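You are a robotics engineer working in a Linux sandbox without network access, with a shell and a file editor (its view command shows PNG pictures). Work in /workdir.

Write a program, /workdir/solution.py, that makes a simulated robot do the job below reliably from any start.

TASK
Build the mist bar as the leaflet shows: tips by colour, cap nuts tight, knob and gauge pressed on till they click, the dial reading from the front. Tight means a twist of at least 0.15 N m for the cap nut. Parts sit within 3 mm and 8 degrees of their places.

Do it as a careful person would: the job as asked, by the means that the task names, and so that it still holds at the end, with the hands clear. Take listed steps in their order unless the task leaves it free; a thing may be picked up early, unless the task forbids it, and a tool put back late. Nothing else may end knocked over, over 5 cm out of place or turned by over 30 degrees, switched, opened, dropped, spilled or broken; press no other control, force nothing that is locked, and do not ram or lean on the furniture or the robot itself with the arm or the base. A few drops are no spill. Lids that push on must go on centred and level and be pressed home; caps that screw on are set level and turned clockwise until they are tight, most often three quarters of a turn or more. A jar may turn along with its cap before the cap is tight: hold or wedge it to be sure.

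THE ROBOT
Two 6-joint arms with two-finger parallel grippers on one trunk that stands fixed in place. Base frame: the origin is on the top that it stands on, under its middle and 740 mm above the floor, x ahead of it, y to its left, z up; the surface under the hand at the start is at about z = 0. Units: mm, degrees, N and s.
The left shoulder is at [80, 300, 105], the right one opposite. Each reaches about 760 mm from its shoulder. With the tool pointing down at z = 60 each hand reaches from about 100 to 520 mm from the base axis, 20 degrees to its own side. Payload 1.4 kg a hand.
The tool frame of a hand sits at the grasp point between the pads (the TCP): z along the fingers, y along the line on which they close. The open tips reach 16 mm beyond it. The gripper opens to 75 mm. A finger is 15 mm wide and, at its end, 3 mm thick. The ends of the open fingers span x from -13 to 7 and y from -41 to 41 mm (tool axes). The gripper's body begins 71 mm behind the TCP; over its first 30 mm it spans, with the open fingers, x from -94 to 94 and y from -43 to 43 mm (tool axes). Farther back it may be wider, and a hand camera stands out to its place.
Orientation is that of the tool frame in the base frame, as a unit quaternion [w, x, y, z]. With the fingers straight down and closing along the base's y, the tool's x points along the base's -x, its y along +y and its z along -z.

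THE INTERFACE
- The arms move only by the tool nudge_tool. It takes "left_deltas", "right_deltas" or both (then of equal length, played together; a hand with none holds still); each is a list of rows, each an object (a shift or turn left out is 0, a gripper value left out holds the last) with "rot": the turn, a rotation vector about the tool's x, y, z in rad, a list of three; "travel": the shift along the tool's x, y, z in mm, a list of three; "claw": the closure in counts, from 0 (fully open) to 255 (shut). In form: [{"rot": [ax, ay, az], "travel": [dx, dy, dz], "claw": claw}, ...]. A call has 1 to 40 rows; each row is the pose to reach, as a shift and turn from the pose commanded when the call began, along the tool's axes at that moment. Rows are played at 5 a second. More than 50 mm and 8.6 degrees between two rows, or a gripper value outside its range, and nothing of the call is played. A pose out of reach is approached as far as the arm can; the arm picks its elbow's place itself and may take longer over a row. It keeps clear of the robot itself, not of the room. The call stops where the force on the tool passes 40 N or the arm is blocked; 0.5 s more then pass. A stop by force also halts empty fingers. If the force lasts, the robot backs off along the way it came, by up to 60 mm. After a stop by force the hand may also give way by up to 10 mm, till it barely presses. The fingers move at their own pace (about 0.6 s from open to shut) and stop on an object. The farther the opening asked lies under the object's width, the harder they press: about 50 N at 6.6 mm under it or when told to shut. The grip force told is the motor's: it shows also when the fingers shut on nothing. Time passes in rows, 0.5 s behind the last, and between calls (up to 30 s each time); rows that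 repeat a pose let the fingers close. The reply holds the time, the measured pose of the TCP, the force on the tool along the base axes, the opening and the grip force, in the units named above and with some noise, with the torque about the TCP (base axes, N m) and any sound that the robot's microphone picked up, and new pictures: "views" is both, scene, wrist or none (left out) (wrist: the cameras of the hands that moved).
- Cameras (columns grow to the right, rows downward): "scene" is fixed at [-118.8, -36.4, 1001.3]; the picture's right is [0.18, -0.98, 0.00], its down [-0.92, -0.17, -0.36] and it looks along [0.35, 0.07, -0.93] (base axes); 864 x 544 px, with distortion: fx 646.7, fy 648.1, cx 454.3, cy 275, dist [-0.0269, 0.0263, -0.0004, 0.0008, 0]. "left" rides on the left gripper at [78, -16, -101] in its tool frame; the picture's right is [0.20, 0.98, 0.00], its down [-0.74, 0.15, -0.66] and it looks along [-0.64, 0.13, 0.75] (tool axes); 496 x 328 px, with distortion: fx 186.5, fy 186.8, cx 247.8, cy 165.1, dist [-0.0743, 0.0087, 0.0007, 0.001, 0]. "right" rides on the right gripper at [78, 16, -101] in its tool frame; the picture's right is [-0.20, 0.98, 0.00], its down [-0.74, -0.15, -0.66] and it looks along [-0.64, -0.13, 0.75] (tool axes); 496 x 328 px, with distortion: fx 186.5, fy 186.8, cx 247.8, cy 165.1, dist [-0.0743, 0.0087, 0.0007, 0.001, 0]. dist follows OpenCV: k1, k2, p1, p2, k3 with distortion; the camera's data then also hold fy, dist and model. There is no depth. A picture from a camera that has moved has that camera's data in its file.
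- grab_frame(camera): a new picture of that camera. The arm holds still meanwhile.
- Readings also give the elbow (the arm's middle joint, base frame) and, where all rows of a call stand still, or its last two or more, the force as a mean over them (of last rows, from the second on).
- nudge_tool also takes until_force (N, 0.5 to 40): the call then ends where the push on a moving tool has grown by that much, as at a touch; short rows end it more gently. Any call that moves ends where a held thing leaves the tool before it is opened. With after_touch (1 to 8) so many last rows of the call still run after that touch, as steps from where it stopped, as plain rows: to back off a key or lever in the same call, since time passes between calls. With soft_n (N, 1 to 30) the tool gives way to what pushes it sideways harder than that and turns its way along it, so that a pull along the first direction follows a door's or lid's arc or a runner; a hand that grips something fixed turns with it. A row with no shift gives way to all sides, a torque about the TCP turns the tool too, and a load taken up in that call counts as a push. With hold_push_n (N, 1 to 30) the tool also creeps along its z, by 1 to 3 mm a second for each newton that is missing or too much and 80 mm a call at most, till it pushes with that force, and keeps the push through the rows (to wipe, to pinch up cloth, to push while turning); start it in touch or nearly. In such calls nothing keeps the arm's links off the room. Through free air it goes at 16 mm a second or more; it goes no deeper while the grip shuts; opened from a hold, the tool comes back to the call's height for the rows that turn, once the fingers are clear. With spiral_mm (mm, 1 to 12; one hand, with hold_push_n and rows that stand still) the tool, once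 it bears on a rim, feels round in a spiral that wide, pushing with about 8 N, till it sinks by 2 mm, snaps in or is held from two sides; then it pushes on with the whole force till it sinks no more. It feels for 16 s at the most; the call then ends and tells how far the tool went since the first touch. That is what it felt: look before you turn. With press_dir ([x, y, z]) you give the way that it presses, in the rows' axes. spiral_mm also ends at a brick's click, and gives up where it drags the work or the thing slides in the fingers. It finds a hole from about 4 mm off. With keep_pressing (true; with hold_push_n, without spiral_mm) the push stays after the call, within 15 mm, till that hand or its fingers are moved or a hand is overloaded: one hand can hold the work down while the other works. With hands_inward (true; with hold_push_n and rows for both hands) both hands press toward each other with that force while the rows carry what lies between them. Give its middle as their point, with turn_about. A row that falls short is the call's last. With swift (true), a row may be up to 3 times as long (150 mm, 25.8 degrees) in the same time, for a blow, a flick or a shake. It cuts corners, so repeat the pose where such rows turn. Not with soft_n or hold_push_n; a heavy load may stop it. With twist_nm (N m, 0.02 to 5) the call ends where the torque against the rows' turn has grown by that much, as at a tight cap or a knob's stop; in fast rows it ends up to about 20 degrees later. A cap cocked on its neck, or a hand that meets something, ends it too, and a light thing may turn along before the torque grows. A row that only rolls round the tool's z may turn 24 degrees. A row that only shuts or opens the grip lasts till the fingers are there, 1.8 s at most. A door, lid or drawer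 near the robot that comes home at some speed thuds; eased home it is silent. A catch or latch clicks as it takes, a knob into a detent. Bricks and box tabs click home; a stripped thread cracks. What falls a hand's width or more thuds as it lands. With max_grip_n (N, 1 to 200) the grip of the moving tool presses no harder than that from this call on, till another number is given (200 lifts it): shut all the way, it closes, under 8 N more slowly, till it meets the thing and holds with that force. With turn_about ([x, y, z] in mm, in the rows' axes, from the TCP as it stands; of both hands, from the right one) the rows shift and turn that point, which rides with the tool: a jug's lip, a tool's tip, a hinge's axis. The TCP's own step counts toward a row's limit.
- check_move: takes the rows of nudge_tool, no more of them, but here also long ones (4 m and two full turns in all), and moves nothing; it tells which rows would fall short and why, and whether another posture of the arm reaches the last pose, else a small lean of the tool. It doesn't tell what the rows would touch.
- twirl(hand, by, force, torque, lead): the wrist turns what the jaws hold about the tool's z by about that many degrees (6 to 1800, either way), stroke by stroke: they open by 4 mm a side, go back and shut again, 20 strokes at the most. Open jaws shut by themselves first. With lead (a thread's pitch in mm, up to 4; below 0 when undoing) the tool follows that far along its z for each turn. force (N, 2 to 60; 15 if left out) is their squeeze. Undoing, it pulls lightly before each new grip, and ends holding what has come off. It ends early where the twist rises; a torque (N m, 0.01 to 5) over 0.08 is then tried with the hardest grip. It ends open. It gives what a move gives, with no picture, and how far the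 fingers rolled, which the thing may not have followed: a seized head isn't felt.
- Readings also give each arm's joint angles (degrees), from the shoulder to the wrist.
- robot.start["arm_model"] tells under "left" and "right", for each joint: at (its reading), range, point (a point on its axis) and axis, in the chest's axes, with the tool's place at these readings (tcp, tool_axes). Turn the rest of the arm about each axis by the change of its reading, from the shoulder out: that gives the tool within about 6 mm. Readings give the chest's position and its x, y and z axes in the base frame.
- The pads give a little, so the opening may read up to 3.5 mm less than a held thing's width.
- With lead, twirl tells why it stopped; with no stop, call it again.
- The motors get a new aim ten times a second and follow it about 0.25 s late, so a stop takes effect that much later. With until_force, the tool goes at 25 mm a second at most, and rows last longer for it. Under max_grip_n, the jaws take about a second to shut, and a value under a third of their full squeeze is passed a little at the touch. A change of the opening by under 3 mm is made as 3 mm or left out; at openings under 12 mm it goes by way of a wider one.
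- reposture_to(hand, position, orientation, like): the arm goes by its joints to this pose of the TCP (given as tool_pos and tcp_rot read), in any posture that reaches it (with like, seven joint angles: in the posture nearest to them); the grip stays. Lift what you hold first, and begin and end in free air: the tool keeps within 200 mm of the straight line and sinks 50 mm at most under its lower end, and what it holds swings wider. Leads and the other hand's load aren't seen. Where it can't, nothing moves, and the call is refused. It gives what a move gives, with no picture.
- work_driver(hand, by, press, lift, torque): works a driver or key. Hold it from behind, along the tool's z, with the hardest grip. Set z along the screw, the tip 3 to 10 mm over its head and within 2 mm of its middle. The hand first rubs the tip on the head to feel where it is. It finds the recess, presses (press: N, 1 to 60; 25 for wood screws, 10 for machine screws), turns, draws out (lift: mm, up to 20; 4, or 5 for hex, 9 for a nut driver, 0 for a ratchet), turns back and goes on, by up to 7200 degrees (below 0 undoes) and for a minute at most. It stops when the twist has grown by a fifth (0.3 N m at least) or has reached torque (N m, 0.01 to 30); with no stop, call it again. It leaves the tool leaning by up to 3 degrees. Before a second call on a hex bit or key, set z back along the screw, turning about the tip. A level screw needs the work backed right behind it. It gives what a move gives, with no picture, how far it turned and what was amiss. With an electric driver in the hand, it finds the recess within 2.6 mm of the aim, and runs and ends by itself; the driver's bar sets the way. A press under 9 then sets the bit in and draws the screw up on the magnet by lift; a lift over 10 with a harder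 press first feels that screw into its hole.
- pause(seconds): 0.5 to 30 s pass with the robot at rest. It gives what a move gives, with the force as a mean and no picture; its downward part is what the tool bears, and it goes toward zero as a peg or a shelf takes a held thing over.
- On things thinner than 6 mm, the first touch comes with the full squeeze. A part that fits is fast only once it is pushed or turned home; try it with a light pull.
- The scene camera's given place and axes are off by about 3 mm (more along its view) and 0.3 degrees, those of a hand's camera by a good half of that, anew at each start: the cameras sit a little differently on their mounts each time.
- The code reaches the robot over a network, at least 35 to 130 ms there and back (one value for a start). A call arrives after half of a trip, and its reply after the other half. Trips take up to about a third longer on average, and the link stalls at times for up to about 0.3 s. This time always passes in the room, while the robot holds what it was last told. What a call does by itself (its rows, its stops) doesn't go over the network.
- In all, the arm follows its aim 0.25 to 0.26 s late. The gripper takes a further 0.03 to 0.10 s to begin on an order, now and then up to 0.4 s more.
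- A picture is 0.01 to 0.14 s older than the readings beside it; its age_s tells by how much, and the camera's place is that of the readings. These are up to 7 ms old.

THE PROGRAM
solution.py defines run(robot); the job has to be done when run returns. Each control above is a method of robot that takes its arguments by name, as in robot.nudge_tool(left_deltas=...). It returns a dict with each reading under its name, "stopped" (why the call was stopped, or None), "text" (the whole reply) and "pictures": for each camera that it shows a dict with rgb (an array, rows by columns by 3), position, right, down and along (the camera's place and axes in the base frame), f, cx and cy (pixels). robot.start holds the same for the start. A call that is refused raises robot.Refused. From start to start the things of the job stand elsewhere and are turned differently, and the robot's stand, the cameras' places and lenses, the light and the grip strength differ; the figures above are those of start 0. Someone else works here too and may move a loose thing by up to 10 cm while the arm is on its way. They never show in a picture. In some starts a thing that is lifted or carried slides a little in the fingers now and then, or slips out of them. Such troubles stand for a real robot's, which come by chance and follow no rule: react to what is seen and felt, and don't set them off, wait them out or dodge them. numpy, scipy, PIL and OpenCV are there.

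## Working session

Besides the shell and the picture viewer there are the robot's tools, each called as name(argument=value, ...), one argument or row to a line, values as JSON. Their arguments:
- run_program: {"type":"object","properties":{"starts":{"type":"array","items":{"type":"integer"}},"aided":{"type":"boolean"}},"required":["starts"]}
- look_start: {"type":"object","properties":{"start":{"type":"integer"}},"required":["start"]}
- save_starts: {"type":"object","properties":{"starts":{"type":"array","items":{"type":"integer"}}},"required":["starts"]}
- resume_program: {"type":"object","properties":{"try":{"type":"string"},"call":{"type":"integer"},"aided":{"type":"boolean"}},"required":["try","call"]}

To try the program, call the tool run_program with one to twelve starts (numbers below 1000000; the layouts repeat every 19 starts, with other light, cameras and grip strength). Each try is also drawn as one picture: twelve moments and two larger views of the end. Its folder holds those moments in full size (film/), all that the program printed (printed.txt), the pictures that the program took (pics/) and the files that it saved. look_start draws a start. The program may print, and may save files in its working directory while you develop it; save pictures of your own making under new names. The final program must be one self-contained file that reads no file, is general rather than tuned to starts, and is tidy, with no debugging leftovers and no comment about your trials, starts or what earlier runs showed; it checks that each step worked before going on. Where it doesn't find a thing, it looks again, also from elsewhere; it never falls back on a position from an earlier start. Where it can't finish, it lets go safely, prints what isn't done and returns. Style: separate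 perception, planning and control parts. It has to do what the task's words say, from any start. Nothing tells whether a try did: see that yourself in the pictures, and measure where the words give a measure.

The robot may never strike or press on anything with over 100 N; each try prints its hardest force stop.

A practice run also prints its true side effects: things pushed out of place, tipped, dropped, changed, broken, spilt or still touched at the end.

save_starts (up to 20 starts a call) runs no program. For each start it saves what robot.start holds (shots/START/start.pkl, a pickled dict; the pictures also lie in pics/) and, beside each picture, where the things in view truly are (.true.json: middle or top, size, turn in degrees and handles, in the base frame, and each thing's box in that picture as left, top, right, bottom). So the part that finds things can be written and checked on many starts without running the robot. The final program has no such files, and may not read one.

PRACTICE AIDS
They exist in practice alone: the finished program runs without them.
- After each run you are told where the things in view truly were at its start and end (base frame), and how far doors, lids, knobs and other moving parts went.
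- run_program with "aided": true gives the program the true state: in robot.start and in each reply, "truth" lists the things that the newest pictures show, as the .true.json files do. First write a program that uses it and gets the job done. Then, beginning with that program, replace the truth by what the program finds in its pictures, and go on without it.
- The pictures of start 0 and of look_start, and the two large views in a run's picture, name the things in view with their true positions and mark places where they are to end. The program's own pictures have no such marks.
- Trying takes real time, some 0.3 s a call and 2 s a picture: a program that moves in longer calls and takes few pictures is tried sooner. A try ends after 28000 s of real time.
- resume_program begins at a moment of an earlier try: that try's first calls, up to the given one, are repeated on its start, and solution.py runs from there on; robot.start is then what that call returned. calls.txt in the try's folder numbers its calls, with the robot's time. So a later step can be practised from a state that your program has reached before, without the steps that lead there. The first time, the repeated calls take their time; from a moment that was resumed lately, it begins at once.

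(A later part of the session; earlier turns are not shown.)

View /workdir/tmp/a.png

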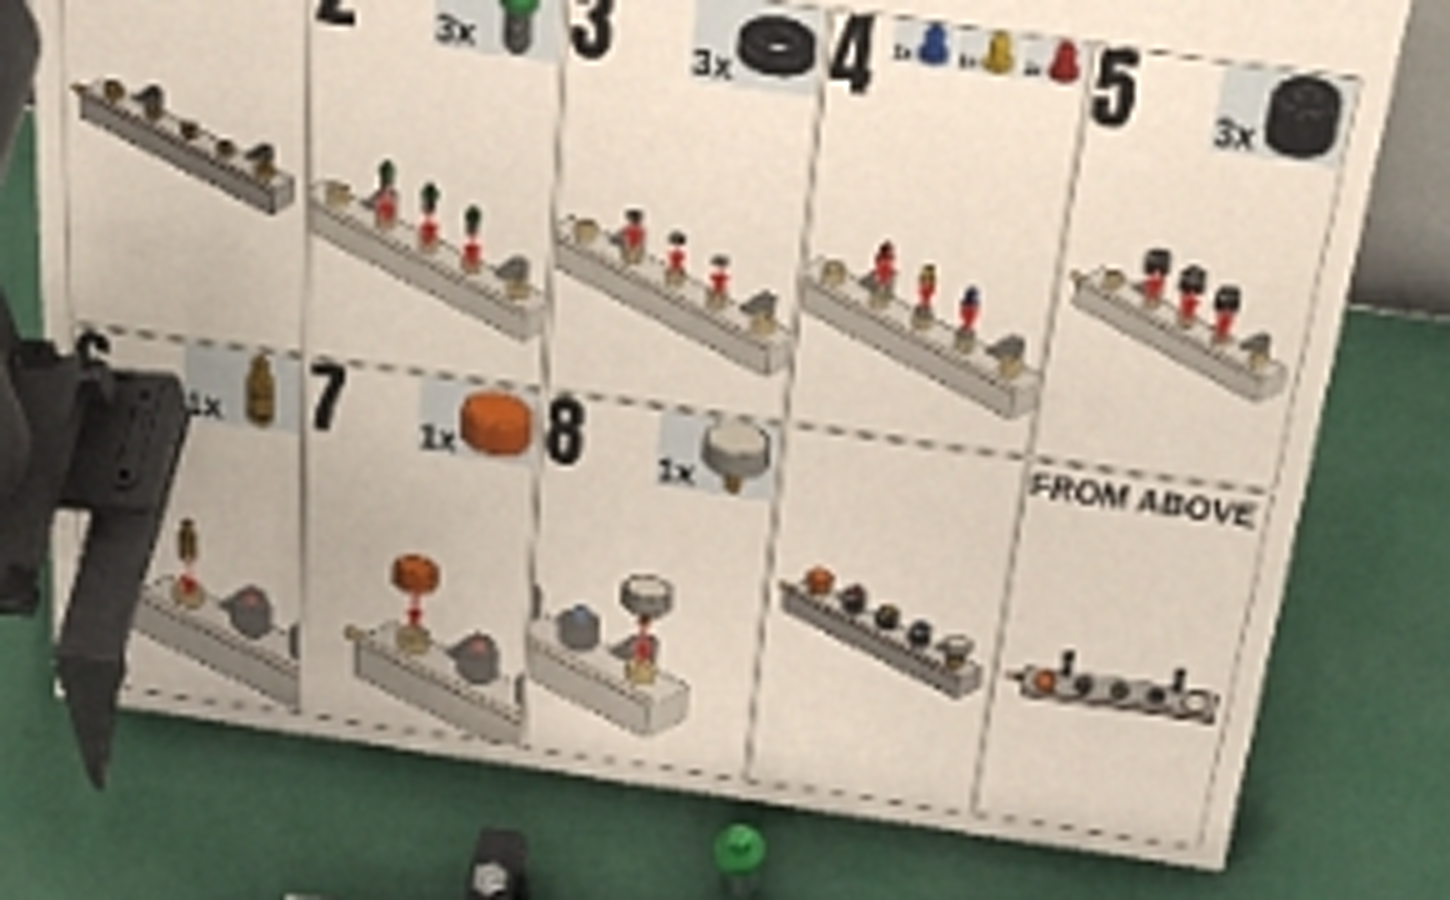

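View /workdir/tmp/b.png

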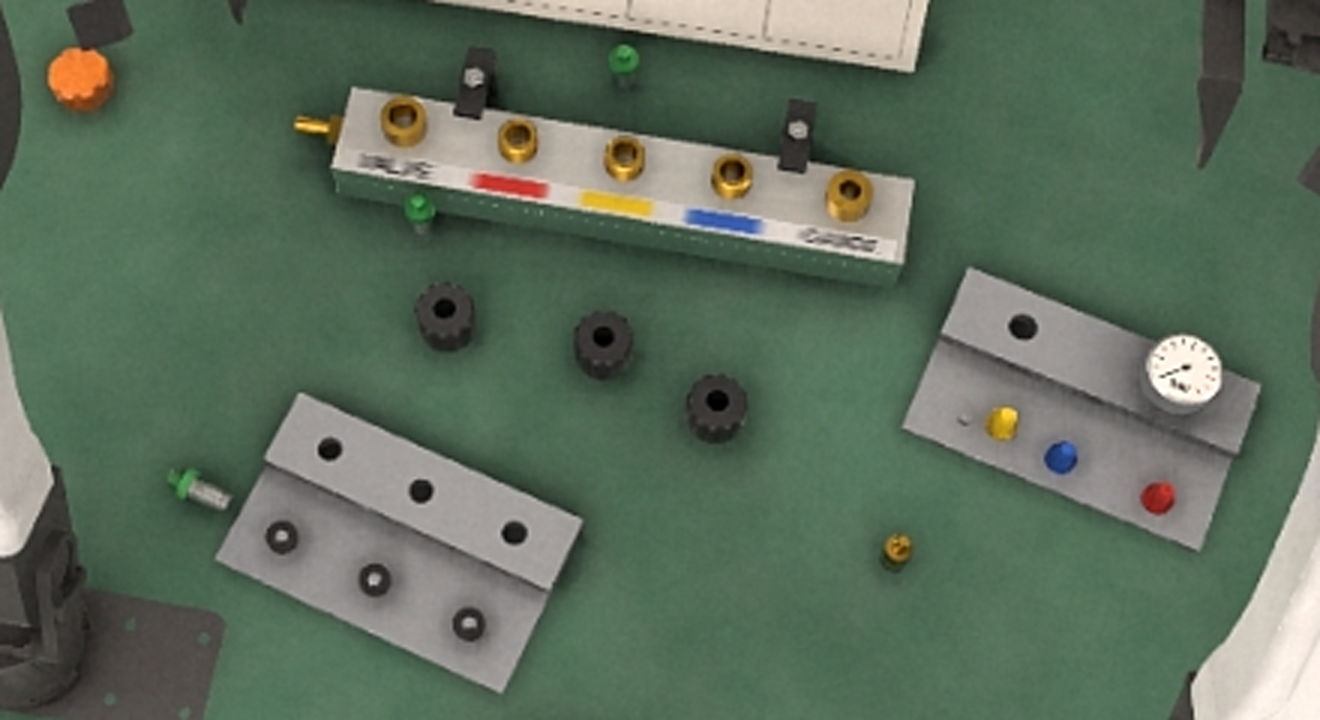

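View /workdir/tmp/m0.png

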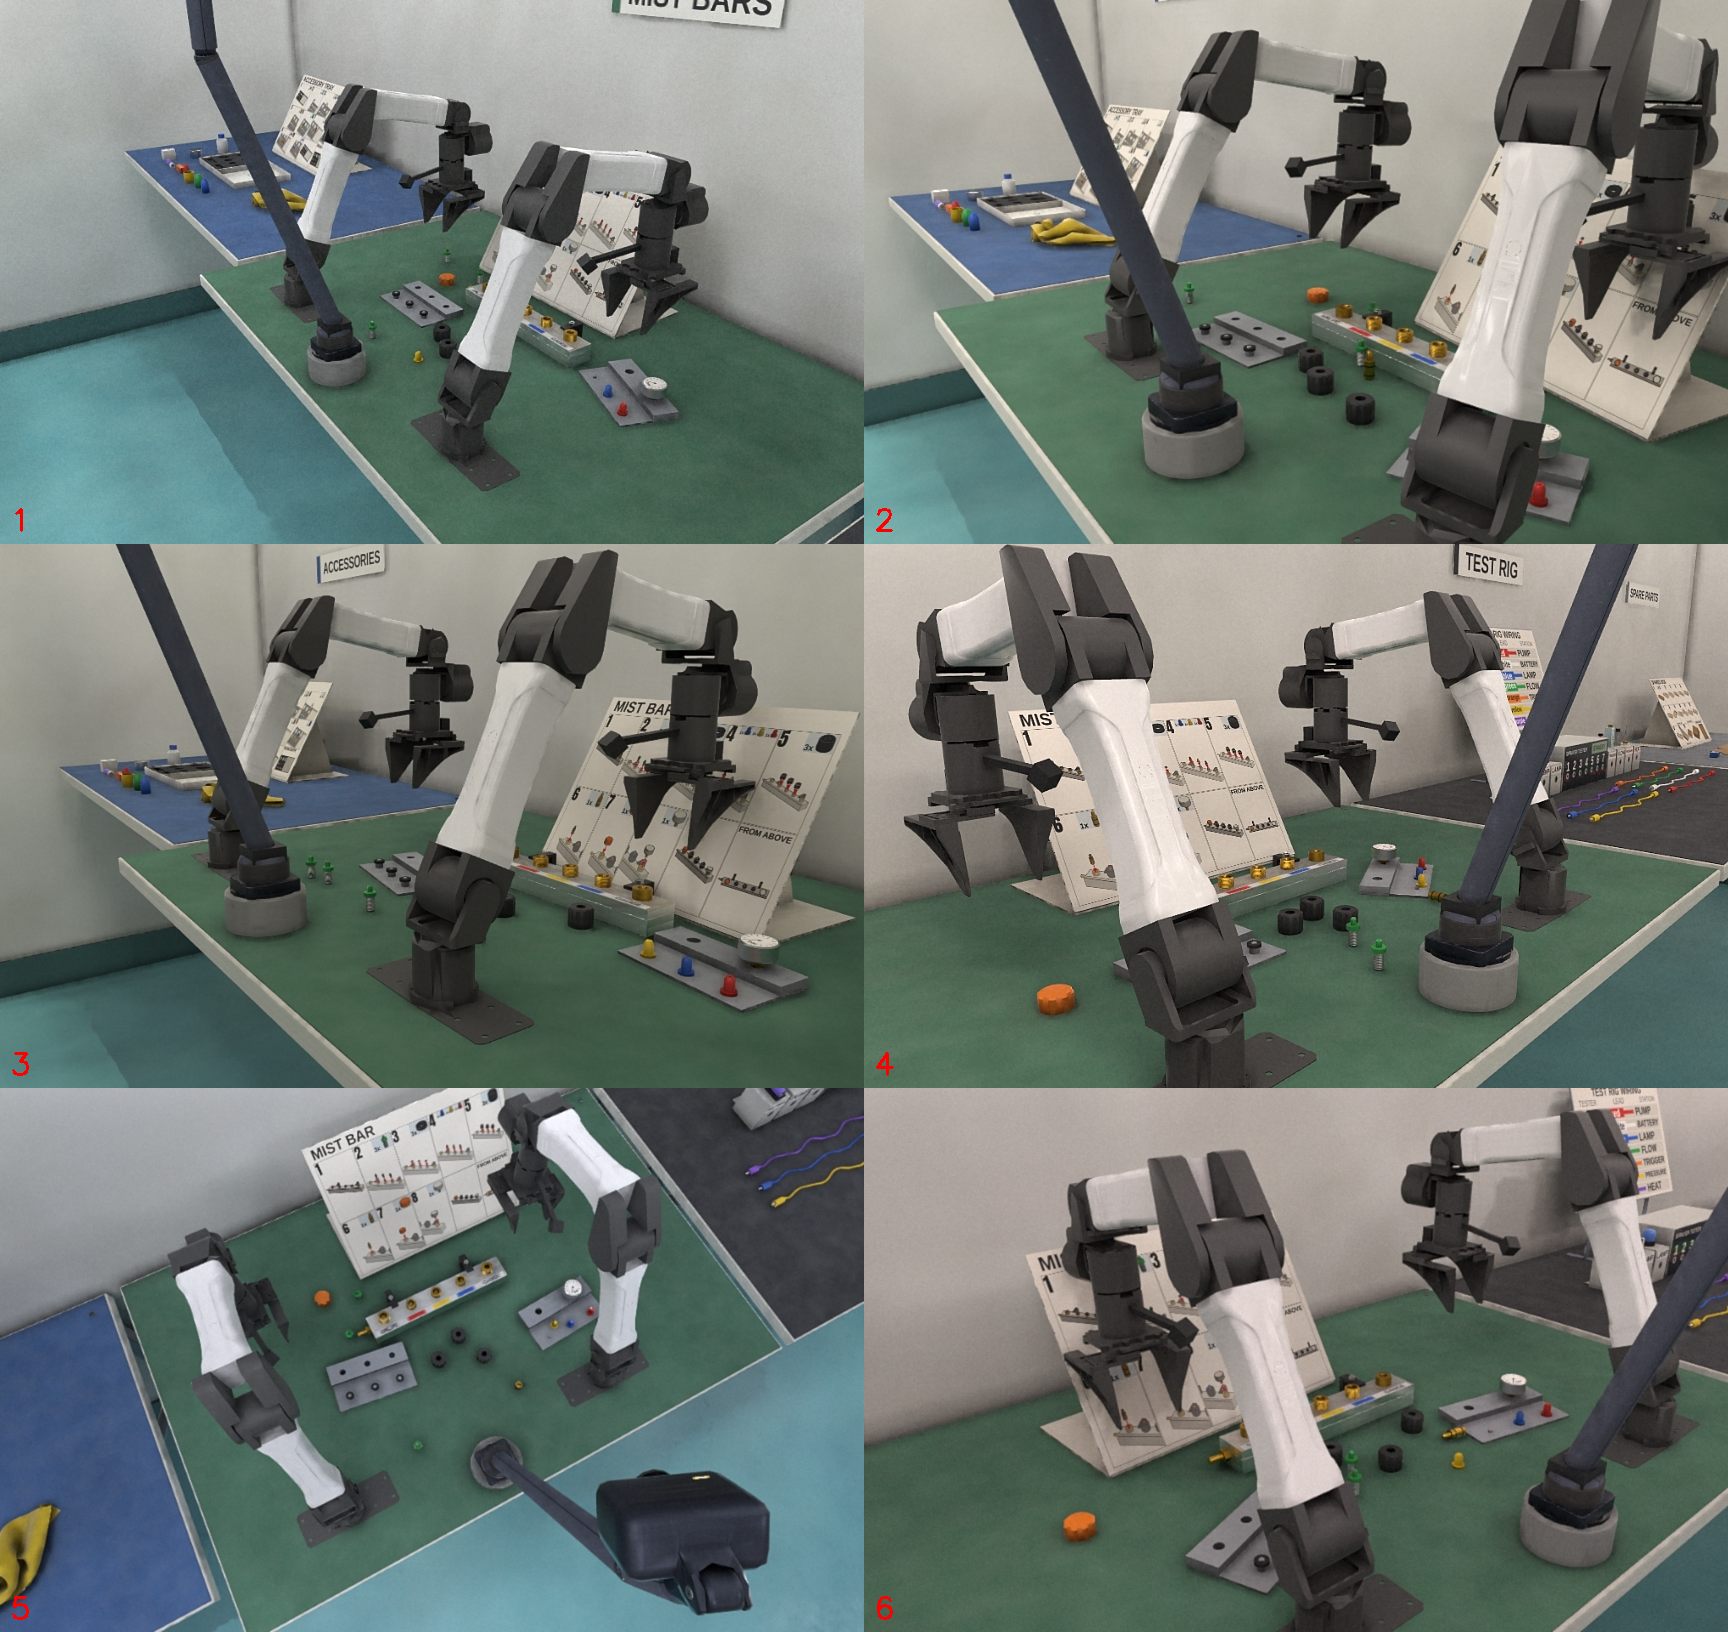

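View /workdir/tmp/m1.png

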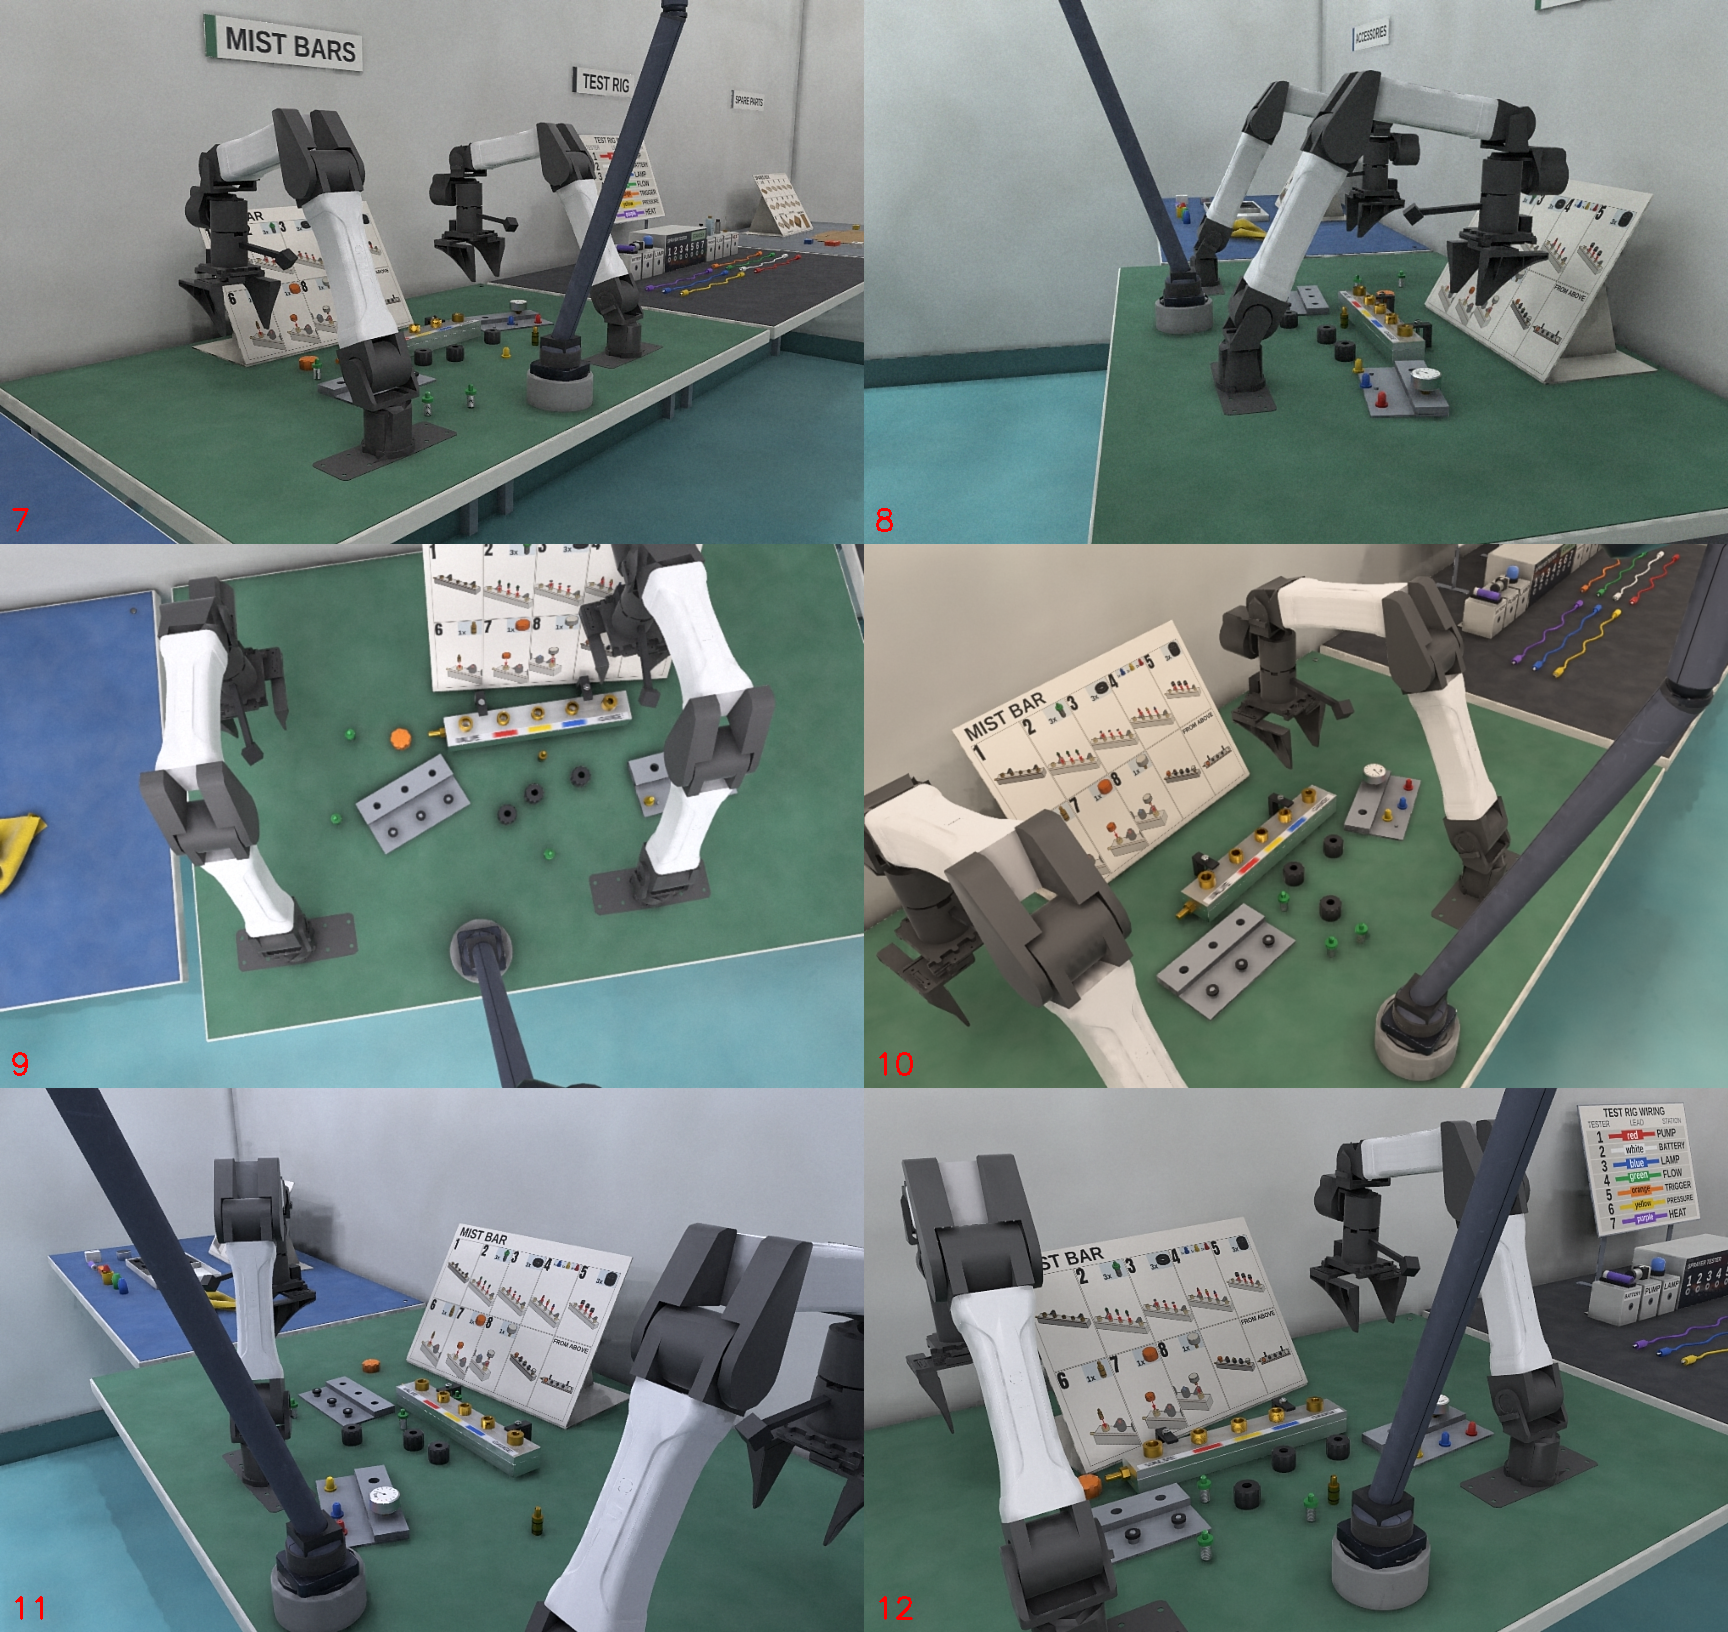

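View /workdir/tmp/m2.png

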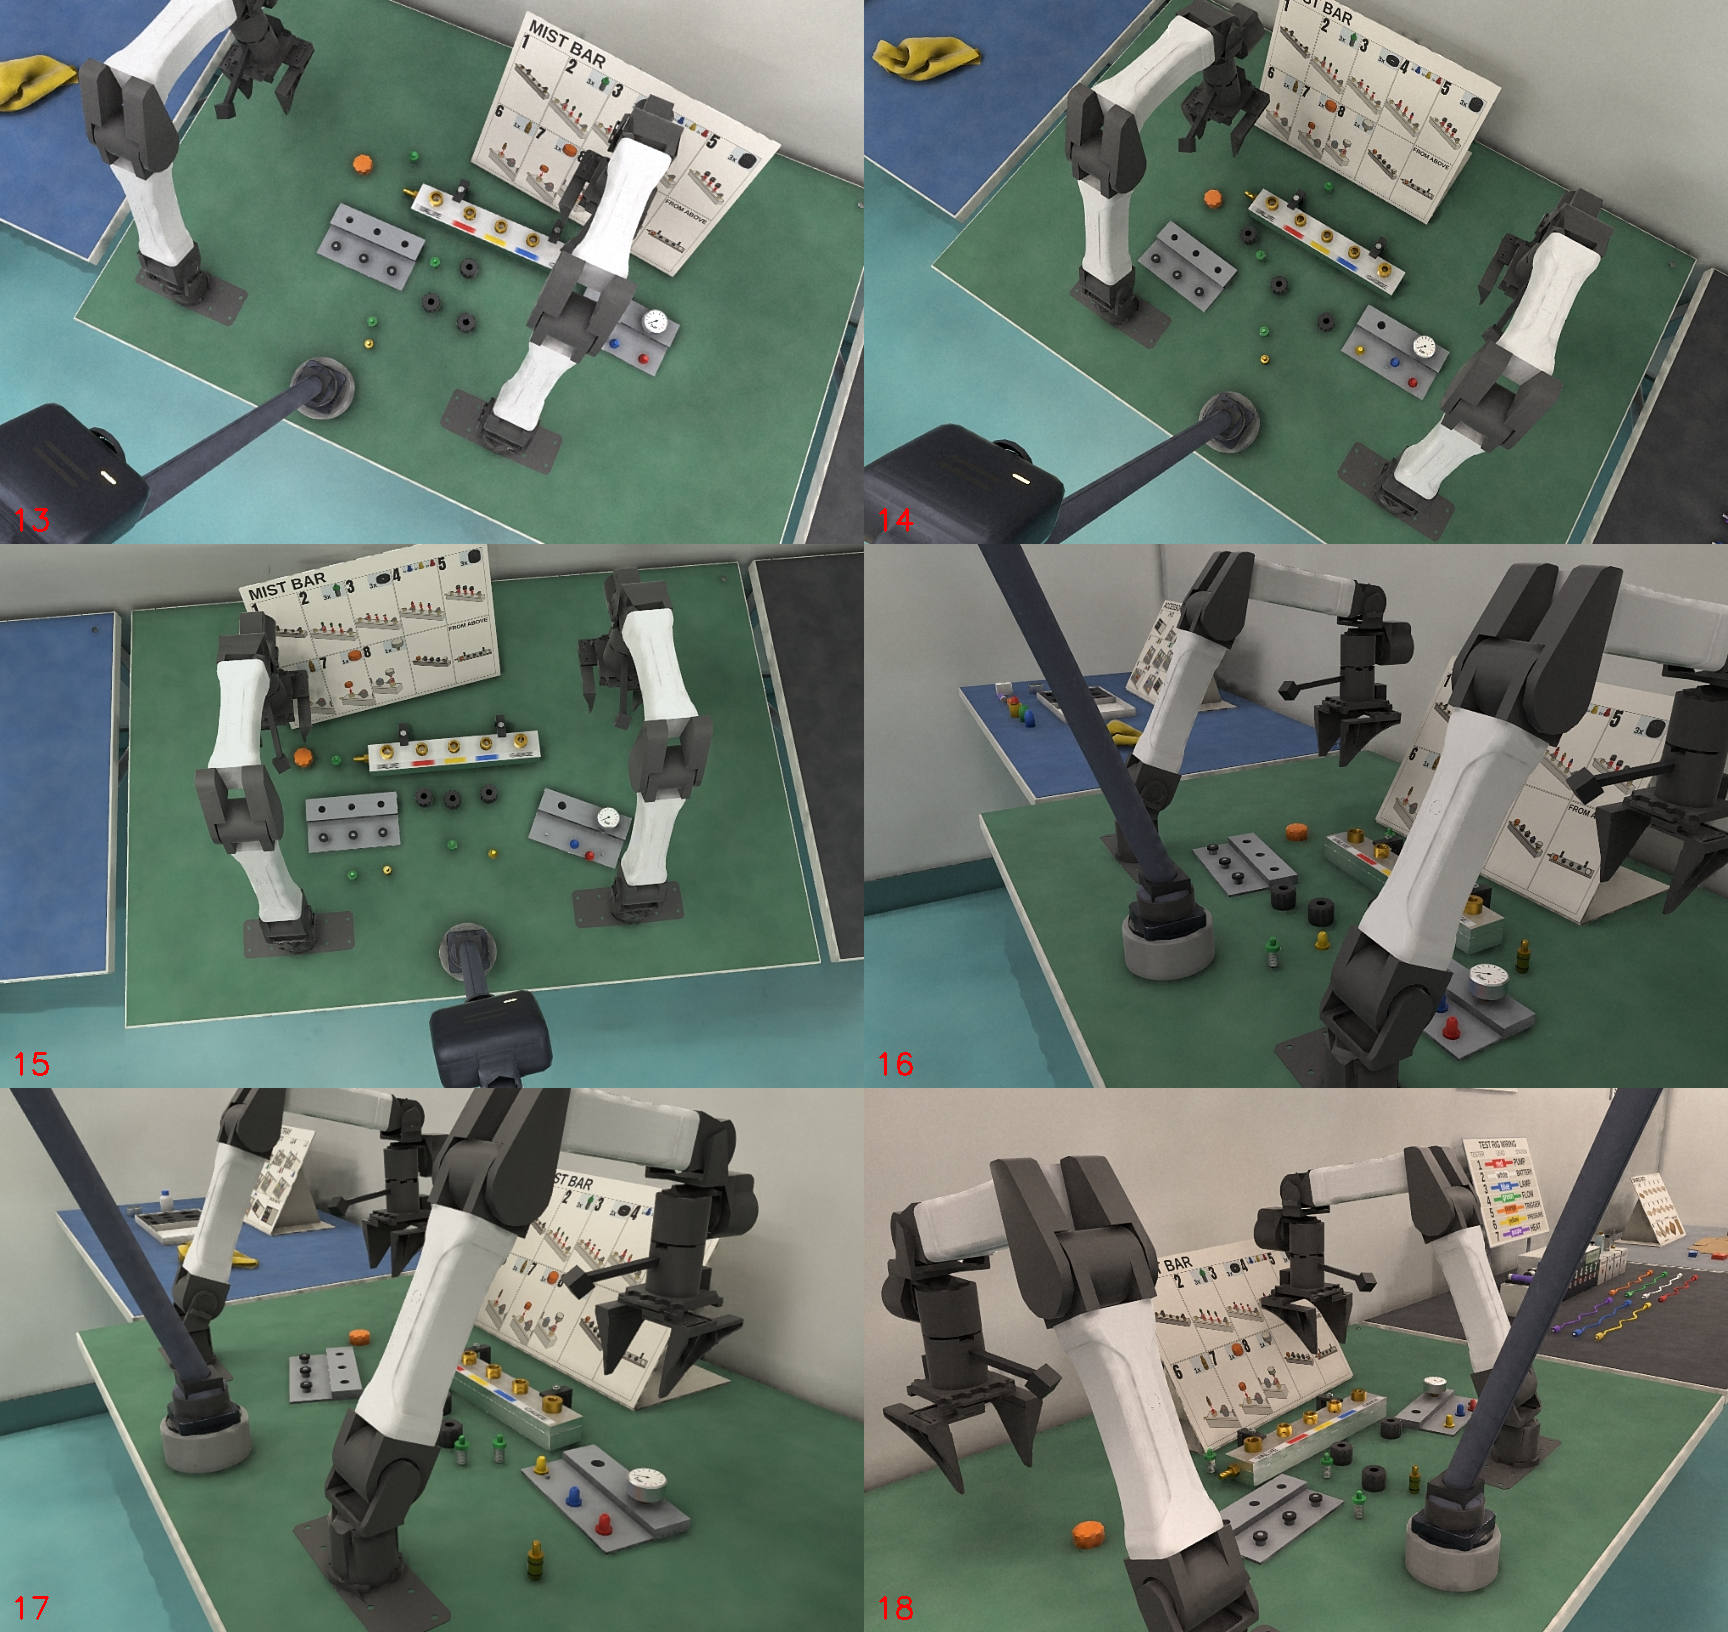

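```bash
cd /workdir; python3 -c "
import json,pickle,collections
import numpy as np
D=collections.defaultdict(list)
for i in range(19):
    T={}
    for c in ['scene','left','right']:
        for t in json.load(open(f'shots/{i}/pics/000_{c}.true.json'))['things']:
            T[(t['name'],tuple(t['centre']))]=t
    for k,t in sorted(T.items()):
        D[t['name']].append((i,t))
for n,l in D.items():
    print(n,l[0][1]['size'], set(k for _,t in l for k in t))
    print('  '+' | '.join(f'{i}:{int(t[\"centre\"][0])},{int(t[\"centre\"][1])},{int(t[\"centre\"][2])} y{int(t[\"yaw\"])}'+(f' T{t[\"tilt\"]}' if t.get('tilt') else '') for i,t in l))
"
```

```text
black seal [17.0, 17.0, 4.0] {'centre', 'yaw', 'name', 'tilt', 'foot_top_z', 'size'}
  0:110,74,14 y-104 | 0:124,127,14 y-104 | 0:138,180,14 y-104 | 1:232,85,14 y-90 | 1:232,140,14 y-90 | 1:232,195,14 y-90 | 2:171,293,14 y-86 | 2:175,238,14 y-86 | 2:179,183,14 y-86 | 3:219,17,14 y-101 | 3:230,71,14 y-101 | 3:240,125,14 y-101 | 4:232,85,14 y-90 | 5:249,92,14 y-97 | 5:256,147,14 y-97 | 5:264,201,14 y-97 | 6:174,294,14 y-68 | 9:216,115,14 y-67 | 9:237,64,14 y-67 | 9:258,13,14 y-67 | 10:247,-16,14 y-92 | 10:249,38,14 y-92 | 10:251,93,14 y-92 | 11:242,508,14 y-88 | 11:245,453,14 y-88 | 11:247,398,14 y-88 | 12:199,137,14 y-90 | 12:199,192,14 y-90 | 13:232,-15,14 y-90 | 13:232,40,14 y-90 | 13:232,95,14 y-90 | 14:163,187,14 y-94 | 14:167,242,14 y-94 | 14:171,297,14 y-94 | 15:232,135,14 y-90 | 15:232,190,14 y-90 | 15:232,245,14 y-90 | 16:144,129,14 y-95 | 16:149,183,14 y-95 | 16:154,238,14 y-95 | 17:165,95,14 y-111 | 17:184,147,14 y-111 | 17:204,198,14 y-111 | 18:189,101,14 y-86 | 18:193,46,14 y-86 | 18:196,-8,14 y-86
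blue spray tip [17.0, 17.0, 18.0] {'centre', 'yaw', 'name', 'box', 'tilt', 'foot_top_z', 'size'}
  0:260,-221,13 y-104 | 1:338,-324,13 y-111 | 3:288,-418,13 y-96 | 4:257,-290,13 y-60 | 5:187,-293,13 y-86 | 6:197,-187,13 y-101 | 7:355,-333,13 y-68 | 8:227,-355,13 y-165 | 10:257,-393,13 y-70 | 11:93,140,13 y11 | 12:180,-258,13 y-87 | 13:275,-420,13 y-94 | 14:248,-188,13 y92 | 15:179,-216,13 y-115 | 16:198,-237,13 y92 | 17:292,-325,13 y-99 | 18:198,-394,13 y-80
brass valve spool [14.0, 14.0, 38.0] {'centre', 'yaw', 'name', 'box', 'tilt', 'foot_top_z', 'size'}
  0:188,-139,19 y89 | 1:407,92,19 y137 | 2:262,33,19 y-176 | 4:176,-226,7 y-91 T90 | 5:119,-121,19 y176 | 6:235,-84,7 y-11 T90 | 7:221,-239,19 y-146 | 8:273,-75,19 y56 | 9:307,-159,19 y-63 | 11:281,-41,19 y169 | 12:147,-44,19 y133 | 13:99,-37,19 y170 | 14:124,10,19 y115 | 15:160,131,19 y-12 | 16:324,-225,19 y-30 | 17:185,-394,19 y136 | 18:120,-120,19 y92
cap nut [32.0, 32.0, 25.0] {'centre', 'yaw', 'name', 'box', 'tilt', 'foot_top_z', 'size'}
  0:252,-33,13 y89 | 0:277,33,13 y-97 | 0:277,121,13 y-172 | 1:195,-59,13 y-86 | 1:218,-3,13 y-151 | 2:183,-43,13 y-111 | 2:193,44,13 y-98 | 2:222,103,13 y81 | 3:261,-152,13 y-139 | 3:312,-243,13 y-90 | 4:213,-58,13 y-73 | 4:257,-1,13 y-85 | 4:271,-58,13 y-109 | 5:211,-89,13 y-100 | 5:247,1,13 y-138 | 5:276,-61,13 y-79 | 6:237,39,13 y-72 | 6:291,-59,13 y-107 | 6:294,94,13 y-87 | 7:270,-59,13 y16 | 7:295,-1,13 y-99 | 7:296,-198,13 y-112 | 8:180,-43,13 y-85 | 8:224,-142,13 y-87 | 8:232,-229,13 y95 | 9:216,-81,13 y-82 | 9:245,-133,13 y-98 | 9:263,-217,13 y-68 | 10:213,-118,13 y-106 | 10:288,-231,13 y135 | 10:301,-144,13 y164 | 11:212,319,13 y-75 | 11:282,247,13 y-100 | 11:289,188,13 y-57 | 12:204,45,13 y1 | 12:243,-118,13 y-94 | 12:256,-39,13 y-87 | 13:201,-172,13 y-69 | 13:208,-103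,13 y-116 | 13:292,-138,13 y-106 | 14:242,-44,13 y-103 | 14:254,68,13 y-103 | 14:306,174,13 y-86 | 15:283,1,13 y-76 | 15:288,-67,13 y-75 | 15:291,54,13 y-100 | 16:171,46,13 y-114 | 16:191,-15,13 y-83 | 16:255,-51,13 y-91 | 17:258,-135,13 y-26 | 17:294,-54,13 y-114 | 18:171,-101,13 y-26 | 18:247,-259,13 y-96 | 18:252,-137,13 y-96
green strainer [17.0, 17.0, 36.0] {'centre', 'yaw', 'name', 'tilt', 'foot_top_z', 'size'}
  0:157,232,8 y3 T83 | 0:334,148,18 y-13 | 0:447,53,18 y67 | 1:109,73,18 y-130 | 1:429,164,18 y99 | 1:434,304,18 y-176 | 2:224,445,18 y172 | 2:281,72,18 y92 | 2:399,184,18 y-116 | 3:129,-39,18 y82 | 3:133,147,18 y0 | 3:140,105,18 y82 | 4:101,19,18 y72 | 4:166,-16,18 y154 | 5:104,122,18 y-28 | 5:384,146,18 y-149 | 5:462,92,18 y-54 | 6:219,121,18 y-95 | 6:253,95,18 y175 | 6:413,38,18 y-81 | 7:82,113,18 y-75 | 7:107,180,18 y-64 | 7:362,184,18 y-144 | 8:366,161,18 y31 | 8:469,177,18 y-158 | 9:138,-139,18 y76 | 9:252,205,18 y-67 | 9:396,164,18 y-158 | 10:148,-101,18 y-56 | 10:167,-56,18 y-111 | 10:274,-85,18 y-6 | 11:173,456,18 y79 | 11:302,309,18 y96 | 11:416,314,18 y137 | 12:130,0,18 y-113 | 12:130,136,18 y43 | 12:236,87,18 y176 | 13:136,-26,18 y101 | 13:275,-79,18 y-15 | 13:441,40,18 y-13 | 14:165,40,18 y10 | 14:282,129,18 y-11 | 14:474,98,18 y11 | 15:155,194,18 y-177 | 15:195,9,18 y89 | 15:375,212,18 y-165 | 16:92,-76,18 y-159 | 16:395,123,18 y84 | 17:242,-187,18 y-21 | 17:281,-207,18 y-28 | 17:366,173,18 y-162 | 18:139,-22,18 y68 | 18:236,-83,18 y18 | 18:372,4,18 y-160
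orange valve knob [34.0, 34.0, 18.0] {'centre', 'yaw', 'name', 'tilt', 'foot_top_z', 'size'}
  0:387,363,9 y127 | 1:367,204,9 y110 | 2:402,328,9 y136 | 3:397,112,9 y27 | 4:282,307,9 y5 | 5:494,164,9 y89 | 6:360,413,9 y-179 | 7:427,153,9 y162 | 8:400,78,9 y-121 | 9:378,79,9 y92 | 10:470,128,9 y179 | 11:389,567,9 y23 | 12:335,202,9 y163 | 13:393,122,9 y-57 | 14:334,279,9 y-131 | 15:392,276,9 y-105 | 16:298,239,9 y119 | 17:319,241,9 y88 | 18:353,217,9 y-82
pressure gauge [40.0, 40.0, 38.0] {'centre', 'yaw', 'name', 'box', 'tilt', 'foot_top_z', 'size'}
  0:309,-274,23 y-104 | 1:380,-383,23 y-111 | 2:249,-231,23 y-65 | 3:343,-465,23 y-96 | 4:329,-294,23 y-60 | 5:250,-329,23 y-86 | 6:249,-237,23 y-101 | 7:381,-393,23 y-112 | 8:290,-419,23 y-100 | 9:267,-432,23 y-84 | 10:327,-410,23 y-70 | 11:139,94,23 y-110 | 12:242,-295,23 y-87 | 13:332,-464,23 y-94 | 14:293,-218,23 y-89 | 15:216,-278,23 y-115 | 16:240,-258,23 y-88 | 17:345,-374,23 y-99 | 18:264,-423,23 y-80
red spray tip [17.0, 17.0, 18.0] {'centre', 'yaw', 'name', 'box', 'tilt', 'foot_top_z', 'size'}
  0:247,-274,13 y-104 | 1:319,-376,13 y-111 | 2:201,-269,13 y-65 | 3:282,-473,13 y-96 | 4:285,-338,13 y-60 | 5:191,-348,13 y-86 | 6:187,-241,13 y-101 | 7:319,-384,13 y-112 | 8:228,-423,13 y-100 | 10:276,-444,13 y-70 | 11:77,101,13 y-110 | 12:183,-313,13 y-87 | 13:271,-475,13 y-94 | 14:234,-234,13 y-89 | 15:155,-241,13 y-152 | 16:180,-275,13 y-88 | 17:284,-379,13 y-99 | 18:192,-427,13 y167
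tip board [170.0, 100.0, 14.0] {'centre', 'yaw', 'name', 'box', 'tilt', 'foot_top_z', 'size'}
  0:291,-229,7 y-104 | 1:368,-335,7 y-111 | 2:207,-206,7 y-65 | 3:320,-422,7 y-96 | 4:284,-274,7 y-60 | 5:219,-291,7 y-86 | 6:229,-193,7 y-101 | 7:369,-345,7 y-112 | 8:269,-374,7 y-100 | 9:235,-395,7 y-84 | 10:287,-382,7 y-70 | 12:212,-256,7 y-87 | 14:265,-178,7 y-89 | 16:210,-219,7 y-88 | 17:324,-330,7 y-99
yellow spray tip [17.0, 17.0, 18.0] {'centre', 'yaw', 'name', 'box', 'tilt', 'foot_top_z', 'size'}
  0:274,-187,13 y83 | 1:138,-48,9 y26 | 3:294,-364,13 y-96 | 4:232,-261,13 y-101 | 5:202,-261,13 y-166 | 6:180,-31,9 y-100 | 7:211,-136,9 y85 | 8:234,-297,13 y76 | 9:203,-328,13 y32 | 10:260,-350,13 y-156 | 11:115,204,13 y-110 | 12:177,-203,13 y-87 | 13:279,-365,13 y-94 | 14:232,-124,13 y-89 | 15:176,-65,9 y-82 | 16:161,-69,9 y72 | 17:304,-256,13 y-124 | 18:189,-340,13 y-80
strainer board [170.0, 100.0, 17.0] {'centre', 'yaw', 'name', 'tilt', 'foot_top_z', 'size'}
  1:258,140,9 y-90 | 2:201,240,9 y-86 | 3:255,66,9 y-101 | 4:258,140,9 y-90 | 6:219,253,9 y-68 | 7:258,140,9 y-90 | 8:225,98,9 y-95 | 9:261,74,9 y-67 | 11:271,454,9 y-88 | 12:225,192,9 y-90 | 15:258,190,9 y-90 | 16:175,181,9 y-95 | 17:209,137,9 y-111
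leaflet [420.0, 193.0, 265.0] {'centre', 'yaw', 'name', 'box', 'tilt', 'foot_top_z', 'size'}
  2:511,-76,133 y-99 | 3:534,-223,133 y-96 | 4:600,-57,133 y-91 | 6:560,137,133 y-85 | 7:609,18,133 y-90 | 8:564,-186,133 y-88 | 9:535,-208,133 y-95 | 10:625,-99,133 y-89 | 13:552,-276,133 y-97 | 18:531,-229,133 y-85
```

```bash
cd /workdir; cat > lab.py <<'E'
"""Exploration helpers (development only)."""
import pickle, time, os, numpy as np
from scipy.spatial.transform import Rotation as Rot
np.set_printoptions(precision=2, suppress=True, linewidth=170)
def q2R(q): return Rot.from_quat([q[1],q[2],q[3],q[0]]).as_matrix()
def R2q(R):
    x,y,z,w=Rot.from_matrix(R).as_quat(); return [float(w),float(x),float(y),float(z)]
def rv(v): return Rot.from_rotvec(v).as_matrix()
def logR(R): return Rot.from_matrix(R).as_rotvec()
DOWN=np.diag([-1.,1,-1])
def ori(yaw,tilt=0,side=0):
    """yaw: heading; tilt>0: fingers point outward"""
    return rv([0,0,np.radians(yaw)])@rv([0,-np.radians(tilt),0])@rv([np.radians(side),0,0])@DOWN
class Lab:
    def __init__(s,robot):
        s.r=robot; s.last=robot.start; s.log=[('start',{},robot.start)]
        s.cmd={h:s.pose(h) for h in('left','right')}
    def pose(s,h): return np.array(s.last[h+'_tool_pos']),q2R(s.last[h+'_tcp_rot'])
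    def call(s,name,**k):
        t=time.time(); o=getattr(s.r,name)(**k); o['_real']=time.time()-t
        o['_cmd']={h:(c[0].copy(),c[1].copy()) for h,c in s.cmd.items()}
        s.log.append((name,k,o))
        if 'left_tool_pos' in o: s.last=o
        return o
    def rep(s,h,p,R):
        old=s.cmd[h]; s.cmd[h]=(np.array(p,float),R)
        try: return s.call('reposture_to',hand=h,position=[float(x) for x in p],orientation=R2q(R))
        except s.r.Refused as e: s.cmd[h]=old; print('refused',h,p,e)
    def go(s,h,p=None,R=None,step=25,claw=None,hold=0,**k):
        p0,R0=s.cmd[h]; p=p0 if p is None else np.array(p,float); R=R0 if R is None else R
        d=R0.T@(p-p0); w=logR(R0.T@R)
        n=int(max(1,np.ceil(np.linalg.norm(d)/step),np.ceil(np.degrees(np.linalg.norm(w))/6)))
        n=min(n,40-hold)
        rows=[dict(travel=(d*min(1,i/n)).tolist(),rot=(w*min(1,i/n)).tolist()) for i in range(1,n+1+hold)]
        if claw is not None:
            for r in rows: r['claw']=claw
        s.cmd[h]=(p,R)
        o=s.call('nudge_tool',**{h+'_deltas':rows},**k)
        if o['stopped']: print('STOP',o['stopped']); s.cmd[h]=s.pose(h)
        return o
    def show(s,h,tag=''):
        p,R=s.pose(h); c=s.cmd[h]
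        print(tag,h,'t',s.last['time_s'],'pos',p,'err',p-c[0],'rot',np.degrees(logR(R@c[1].T)),'F',s.last[h+'_force'],'w',s.last[h+'_width'],'q',s.last[h+'_joint angles'],'real %.1f'%s.last.get('_real',0))
    def save(s,name='log.pkl'): pickle.dump(s.log,open(name,'wb'))
E
cat > solution.py <<'E'
import sys, os
print(os.getcwd(), os.listdir('.'), os.path.exists('/workdir/lab.py'))
sys.path.insert(0,'/workdir')
from lab import *
def run(robot):
    L=Lab(robot)
    print(robot.start['truth'])
    for h,sg in(('left',1),('right',-1)):
        for (x,y,z,yaw,tilt) in [(330,250,150,0,0),(300,150,150,-30,0),(330,100,120,-30,0),(330,40,130,-40,0),(220,100,150,-45,0),(180,60,150,-60,0),(230,200,100,-30,-15),(330,100,120,0,0),(330,100,120,-60,0),(330,100,120,-30,15),(300,300,130,0,0)]:
            o=L.rep(h,(x,y*sg,z),ori(yaw*sg,tilt))
            L.show(h)
            o=L.call('grab_frame',camera=h)
    print(o['text']); print(o.keys(), o['_real'])
    L.save()
E
```

```text
(no output)
```

run_program(
  starts=[0],
  aided=true,
)

```text
start 0: the program ran to its end; ended at 25 s after 44 calls; force stops 0; side effects: none; picture: runs/002_start0/film.png
truly, at the start (base frame, mm): green strainer middle [447.0, 53.0, 18.0], turned 67.0 degrees; black seal middle [138.0, 180.0, 14.0], turned -104.0 degrees; red spray tip middle [247.0, -274.0, 13.0], turned -104.0 degrees; green strainer middle [157.0, 232.0, 8.0], turned 3.0 degrees; black seal middle [124.0, 127.0, 14.0], turned -104.0 degrees; yellow spray tip middle [274.0, -187.0, 13.0], turned 83.0 degrees; green strainer middle [334.0, 148.0, 18.0], turned -13.0 degrees; black seal middle [110.0, 74.0, 14.0], turned -104.0 degrees; blue spray tip middle [260.0, -221.0, 13.0], turned -104.0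 degrees; brass valve spool middle [188.0, -139.0, 19.0], turned 89.0 degrees; cap nut middle [277.0, 121.0, 13.0], turned -172.0 degrees; cap nut middle [277.0, 33.0, 13.0], turned -97.0 degrees; cap nut middle [252.0, -33.0, 13.0], turned 89.0 degrees; orange valve knob middle [387.0, 363.0, 9.0], turned 127.0 degrees; pressure gauge middle [309.0, -274.0, 23.0], turned -104.0 degrees; tip board middle [291.0, -229.0, 7.0], turned -104.0 degrees
truly, at the end (base frame, mm): green strainer middle [447.0, 53.0, 18.0], turned 67.0 degrees; black seal middle [138.0, 180.0, 14.0], turned -104.0 degrees; red spray tip middle [247.0, -274.0, 13.0], turned -104.0 degrees; green strainer middle [157.0, 232.0, 8.0], turned 3.0 degrees; black seal middle [124.0, 127.0, 14.0], turned -104.0 degrees; yellow spray tip middle [274.0, -187.0, 13.0], turned 83.0 degrees; green strainer middle [334.0, 148.0, 18.0], turned -13.0 degrees; black seal middle [110.0, 74.0, 14.0], turned -104.0 degrees; blue spray tip middle [260.0, -221.0, 13.0], turned -104.0 degrees; brass valve spool middle [188.0, -139.0, 19.0], turned 89.0 degrees; cap nut middle [277.0, 121.0, 13.0], turned -172.0 degrees; cap nut middle [277.0, 33.0, 13.0], turned -97.0 degrees; cap nut middle [252.0, -33.0, 13.0], turned 89.0 degrees; orange valve knob middle [387.0, 363.0, 9.0], turned 127.0 degrees; pressure gauge middle [309.0, -274.0, 23.0], turned -104.0 degrees; tip board middle [291.0, -229.0, 7.0], turned -104.0 degrees
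7] err [-0.6  1.1  0.7] rot [-0.11 -0.11 -0.11] F [-0.7, 2.1, -0.9] w 75.0 q [32.4, 21.9, 0.0, 79.3, 78.6, 90.0, 32.3] real 0.2
 left t 9.9 pos [329.9 101.  120.3] err [-0.1  1.   0.3] rot [-0.17 -0.3   0.25] F [-0.1, 1.3, 0.0] w 75.0 q [39.1, 22.9, 0.0, 78.0, 78.8, 90.0, -20.7] real 0.2
 left t 11.0 pos [329.7  98.3 120. ] err [-0.3 -1.7  0. ] rot [-0.32  0.08 -0.33] F [1.8, -2.1, 2.8] w 75.0 q [36.7, 9.7, 0.0, 94.5, 60.8, 91.4, 6.3] real 0.2
 left t 12.2 pos [302.9 300.  129.7] err [ 2.9  0.  -0.3] rot [ 0.11 -0.34  0.  ] F [1.2, -0.5, 1.4] w 75.0 q [0.1, 2.9, 0.0, 100.5, 76.2, 90.1, 0.0] real 0.2
 right t 13.3 pos [ 328.9 -249.6  150.5] err [-1.1  0.4  0.5] rot [0.23 0.34 0.  ] F [5.1, 0.5, 1.8] w 75.0 q [9.0, 10.3, 0.0, 87.7, 82.4, 89.7, 9.0] real 0.2
 right t 14.4 pos [ 299.8 -148.7  149.7] err [-0.2  1.3 -0.3] rot [ 0.25 -0.05 -0.34] F [0.1, -1.0, -0.2] w 75.0 q [31.8, 12.2, 0.0, 85.4, 82.2, 89.8, 2.2] real 0.2
 right t 15.4 pos [ 329.9 -100.3  120.6] err [-0.1 -0.3  0.6] rot [0.33 0.09 0.02] F [-5.1, -3.6, -3.0] w 75.0 q [35.6, 24.0, 0.0, 76.4, 79.5, 89.7, 5.6] real 0.2
 right t 16.5 pos [339.2 -31.3 129.1] err [ 9.2  8.7 -0.9] rot [ 2.34 -2.08 -0.23] F [-6.0, -5.5, -5.4] w 75.0 q [43.3, 34.8, 0.0, 57.5, 84.4, 89.7, 3.7] real 0.2
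 right t 17.7 pos [ 218.6 -100.1  149.4] err [-1.4 -0.1 -0.6] rot [-0.18  0.42 -0.08] F [3.7, 3.0, 2.1] w 75.0 q [50.4, 6.4, 0.0, 92.4, 81.6, 89.7, 5.5] real 0.2
 right t 18.7 pos [178.8 -61.  150.5] err [-1.2 -1.   0.5] rot [ 0.1   0.06 -0.67] F [0.2, -2.9, -1.2] w 75.0 q [62.9, 8.6, 0.0, 89.5, 81.9, 89.9, 3.5] real 0.2
 right t 19.9 pos [ 231.2 -198.6  101.2] err [1.2 1.4 1.2] rot [ 0.56 -0.47 -0.14] F [1.2, 1.9, -1.6] w 75.0 q [30.3, 7.1, 0.0, 106.7, 80.5, 89.6, 0.2] real 0.2
 right t 21.1 pos [ 330.3 -101.1  120.7] err [ 0.3 -1.1  0.7] rot [ 0.11 -0.57  0.  ] F [-5.4, -4.0, -2.4] w 75.0 q [32.4, 21.7, 0.0, 79.6, 78.2, 90.2, 32.4] real 0.2
 right t 22.3 pos [ 330.9 -101.3  121. ] err [ 0.9 -1.3  1. ] rot [ 0.07 -0.36 -0.25] F [3.3, 1.9, 1.4] w 75.0 q [39.0, 23.2, 0.0, 77.5, 79.1, 90.2, -20.7] real 0.2
 right t 23.3 pos [329.2 -99.5 119.6] err [-0.8  0.5 -0.4] rot [-0.13  0.32  0.52] F [3.1, 3.2, 2.7] w 75.0 q [36.6, 9.9, 0.0, 94.3, 61.2, 91.4, 5.9] real 0.2
 right t 24.6 pos [ 302.5 -301.4  129.3] err [ 2.5 -1.4 -0.7] rot [-0.23 -0.23  0.  ] F [2.0, 0.7, 1.8] w 75.0 q [-0.2, 2.9, 0.0, 100.6, 76.3, 90.2, -0.2] real 0.2
taken
dict_keys(['stopped', 'text', 'taken', 'truth', 'pictures', '_real', '_cmd']) 0.21528363227844238
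```

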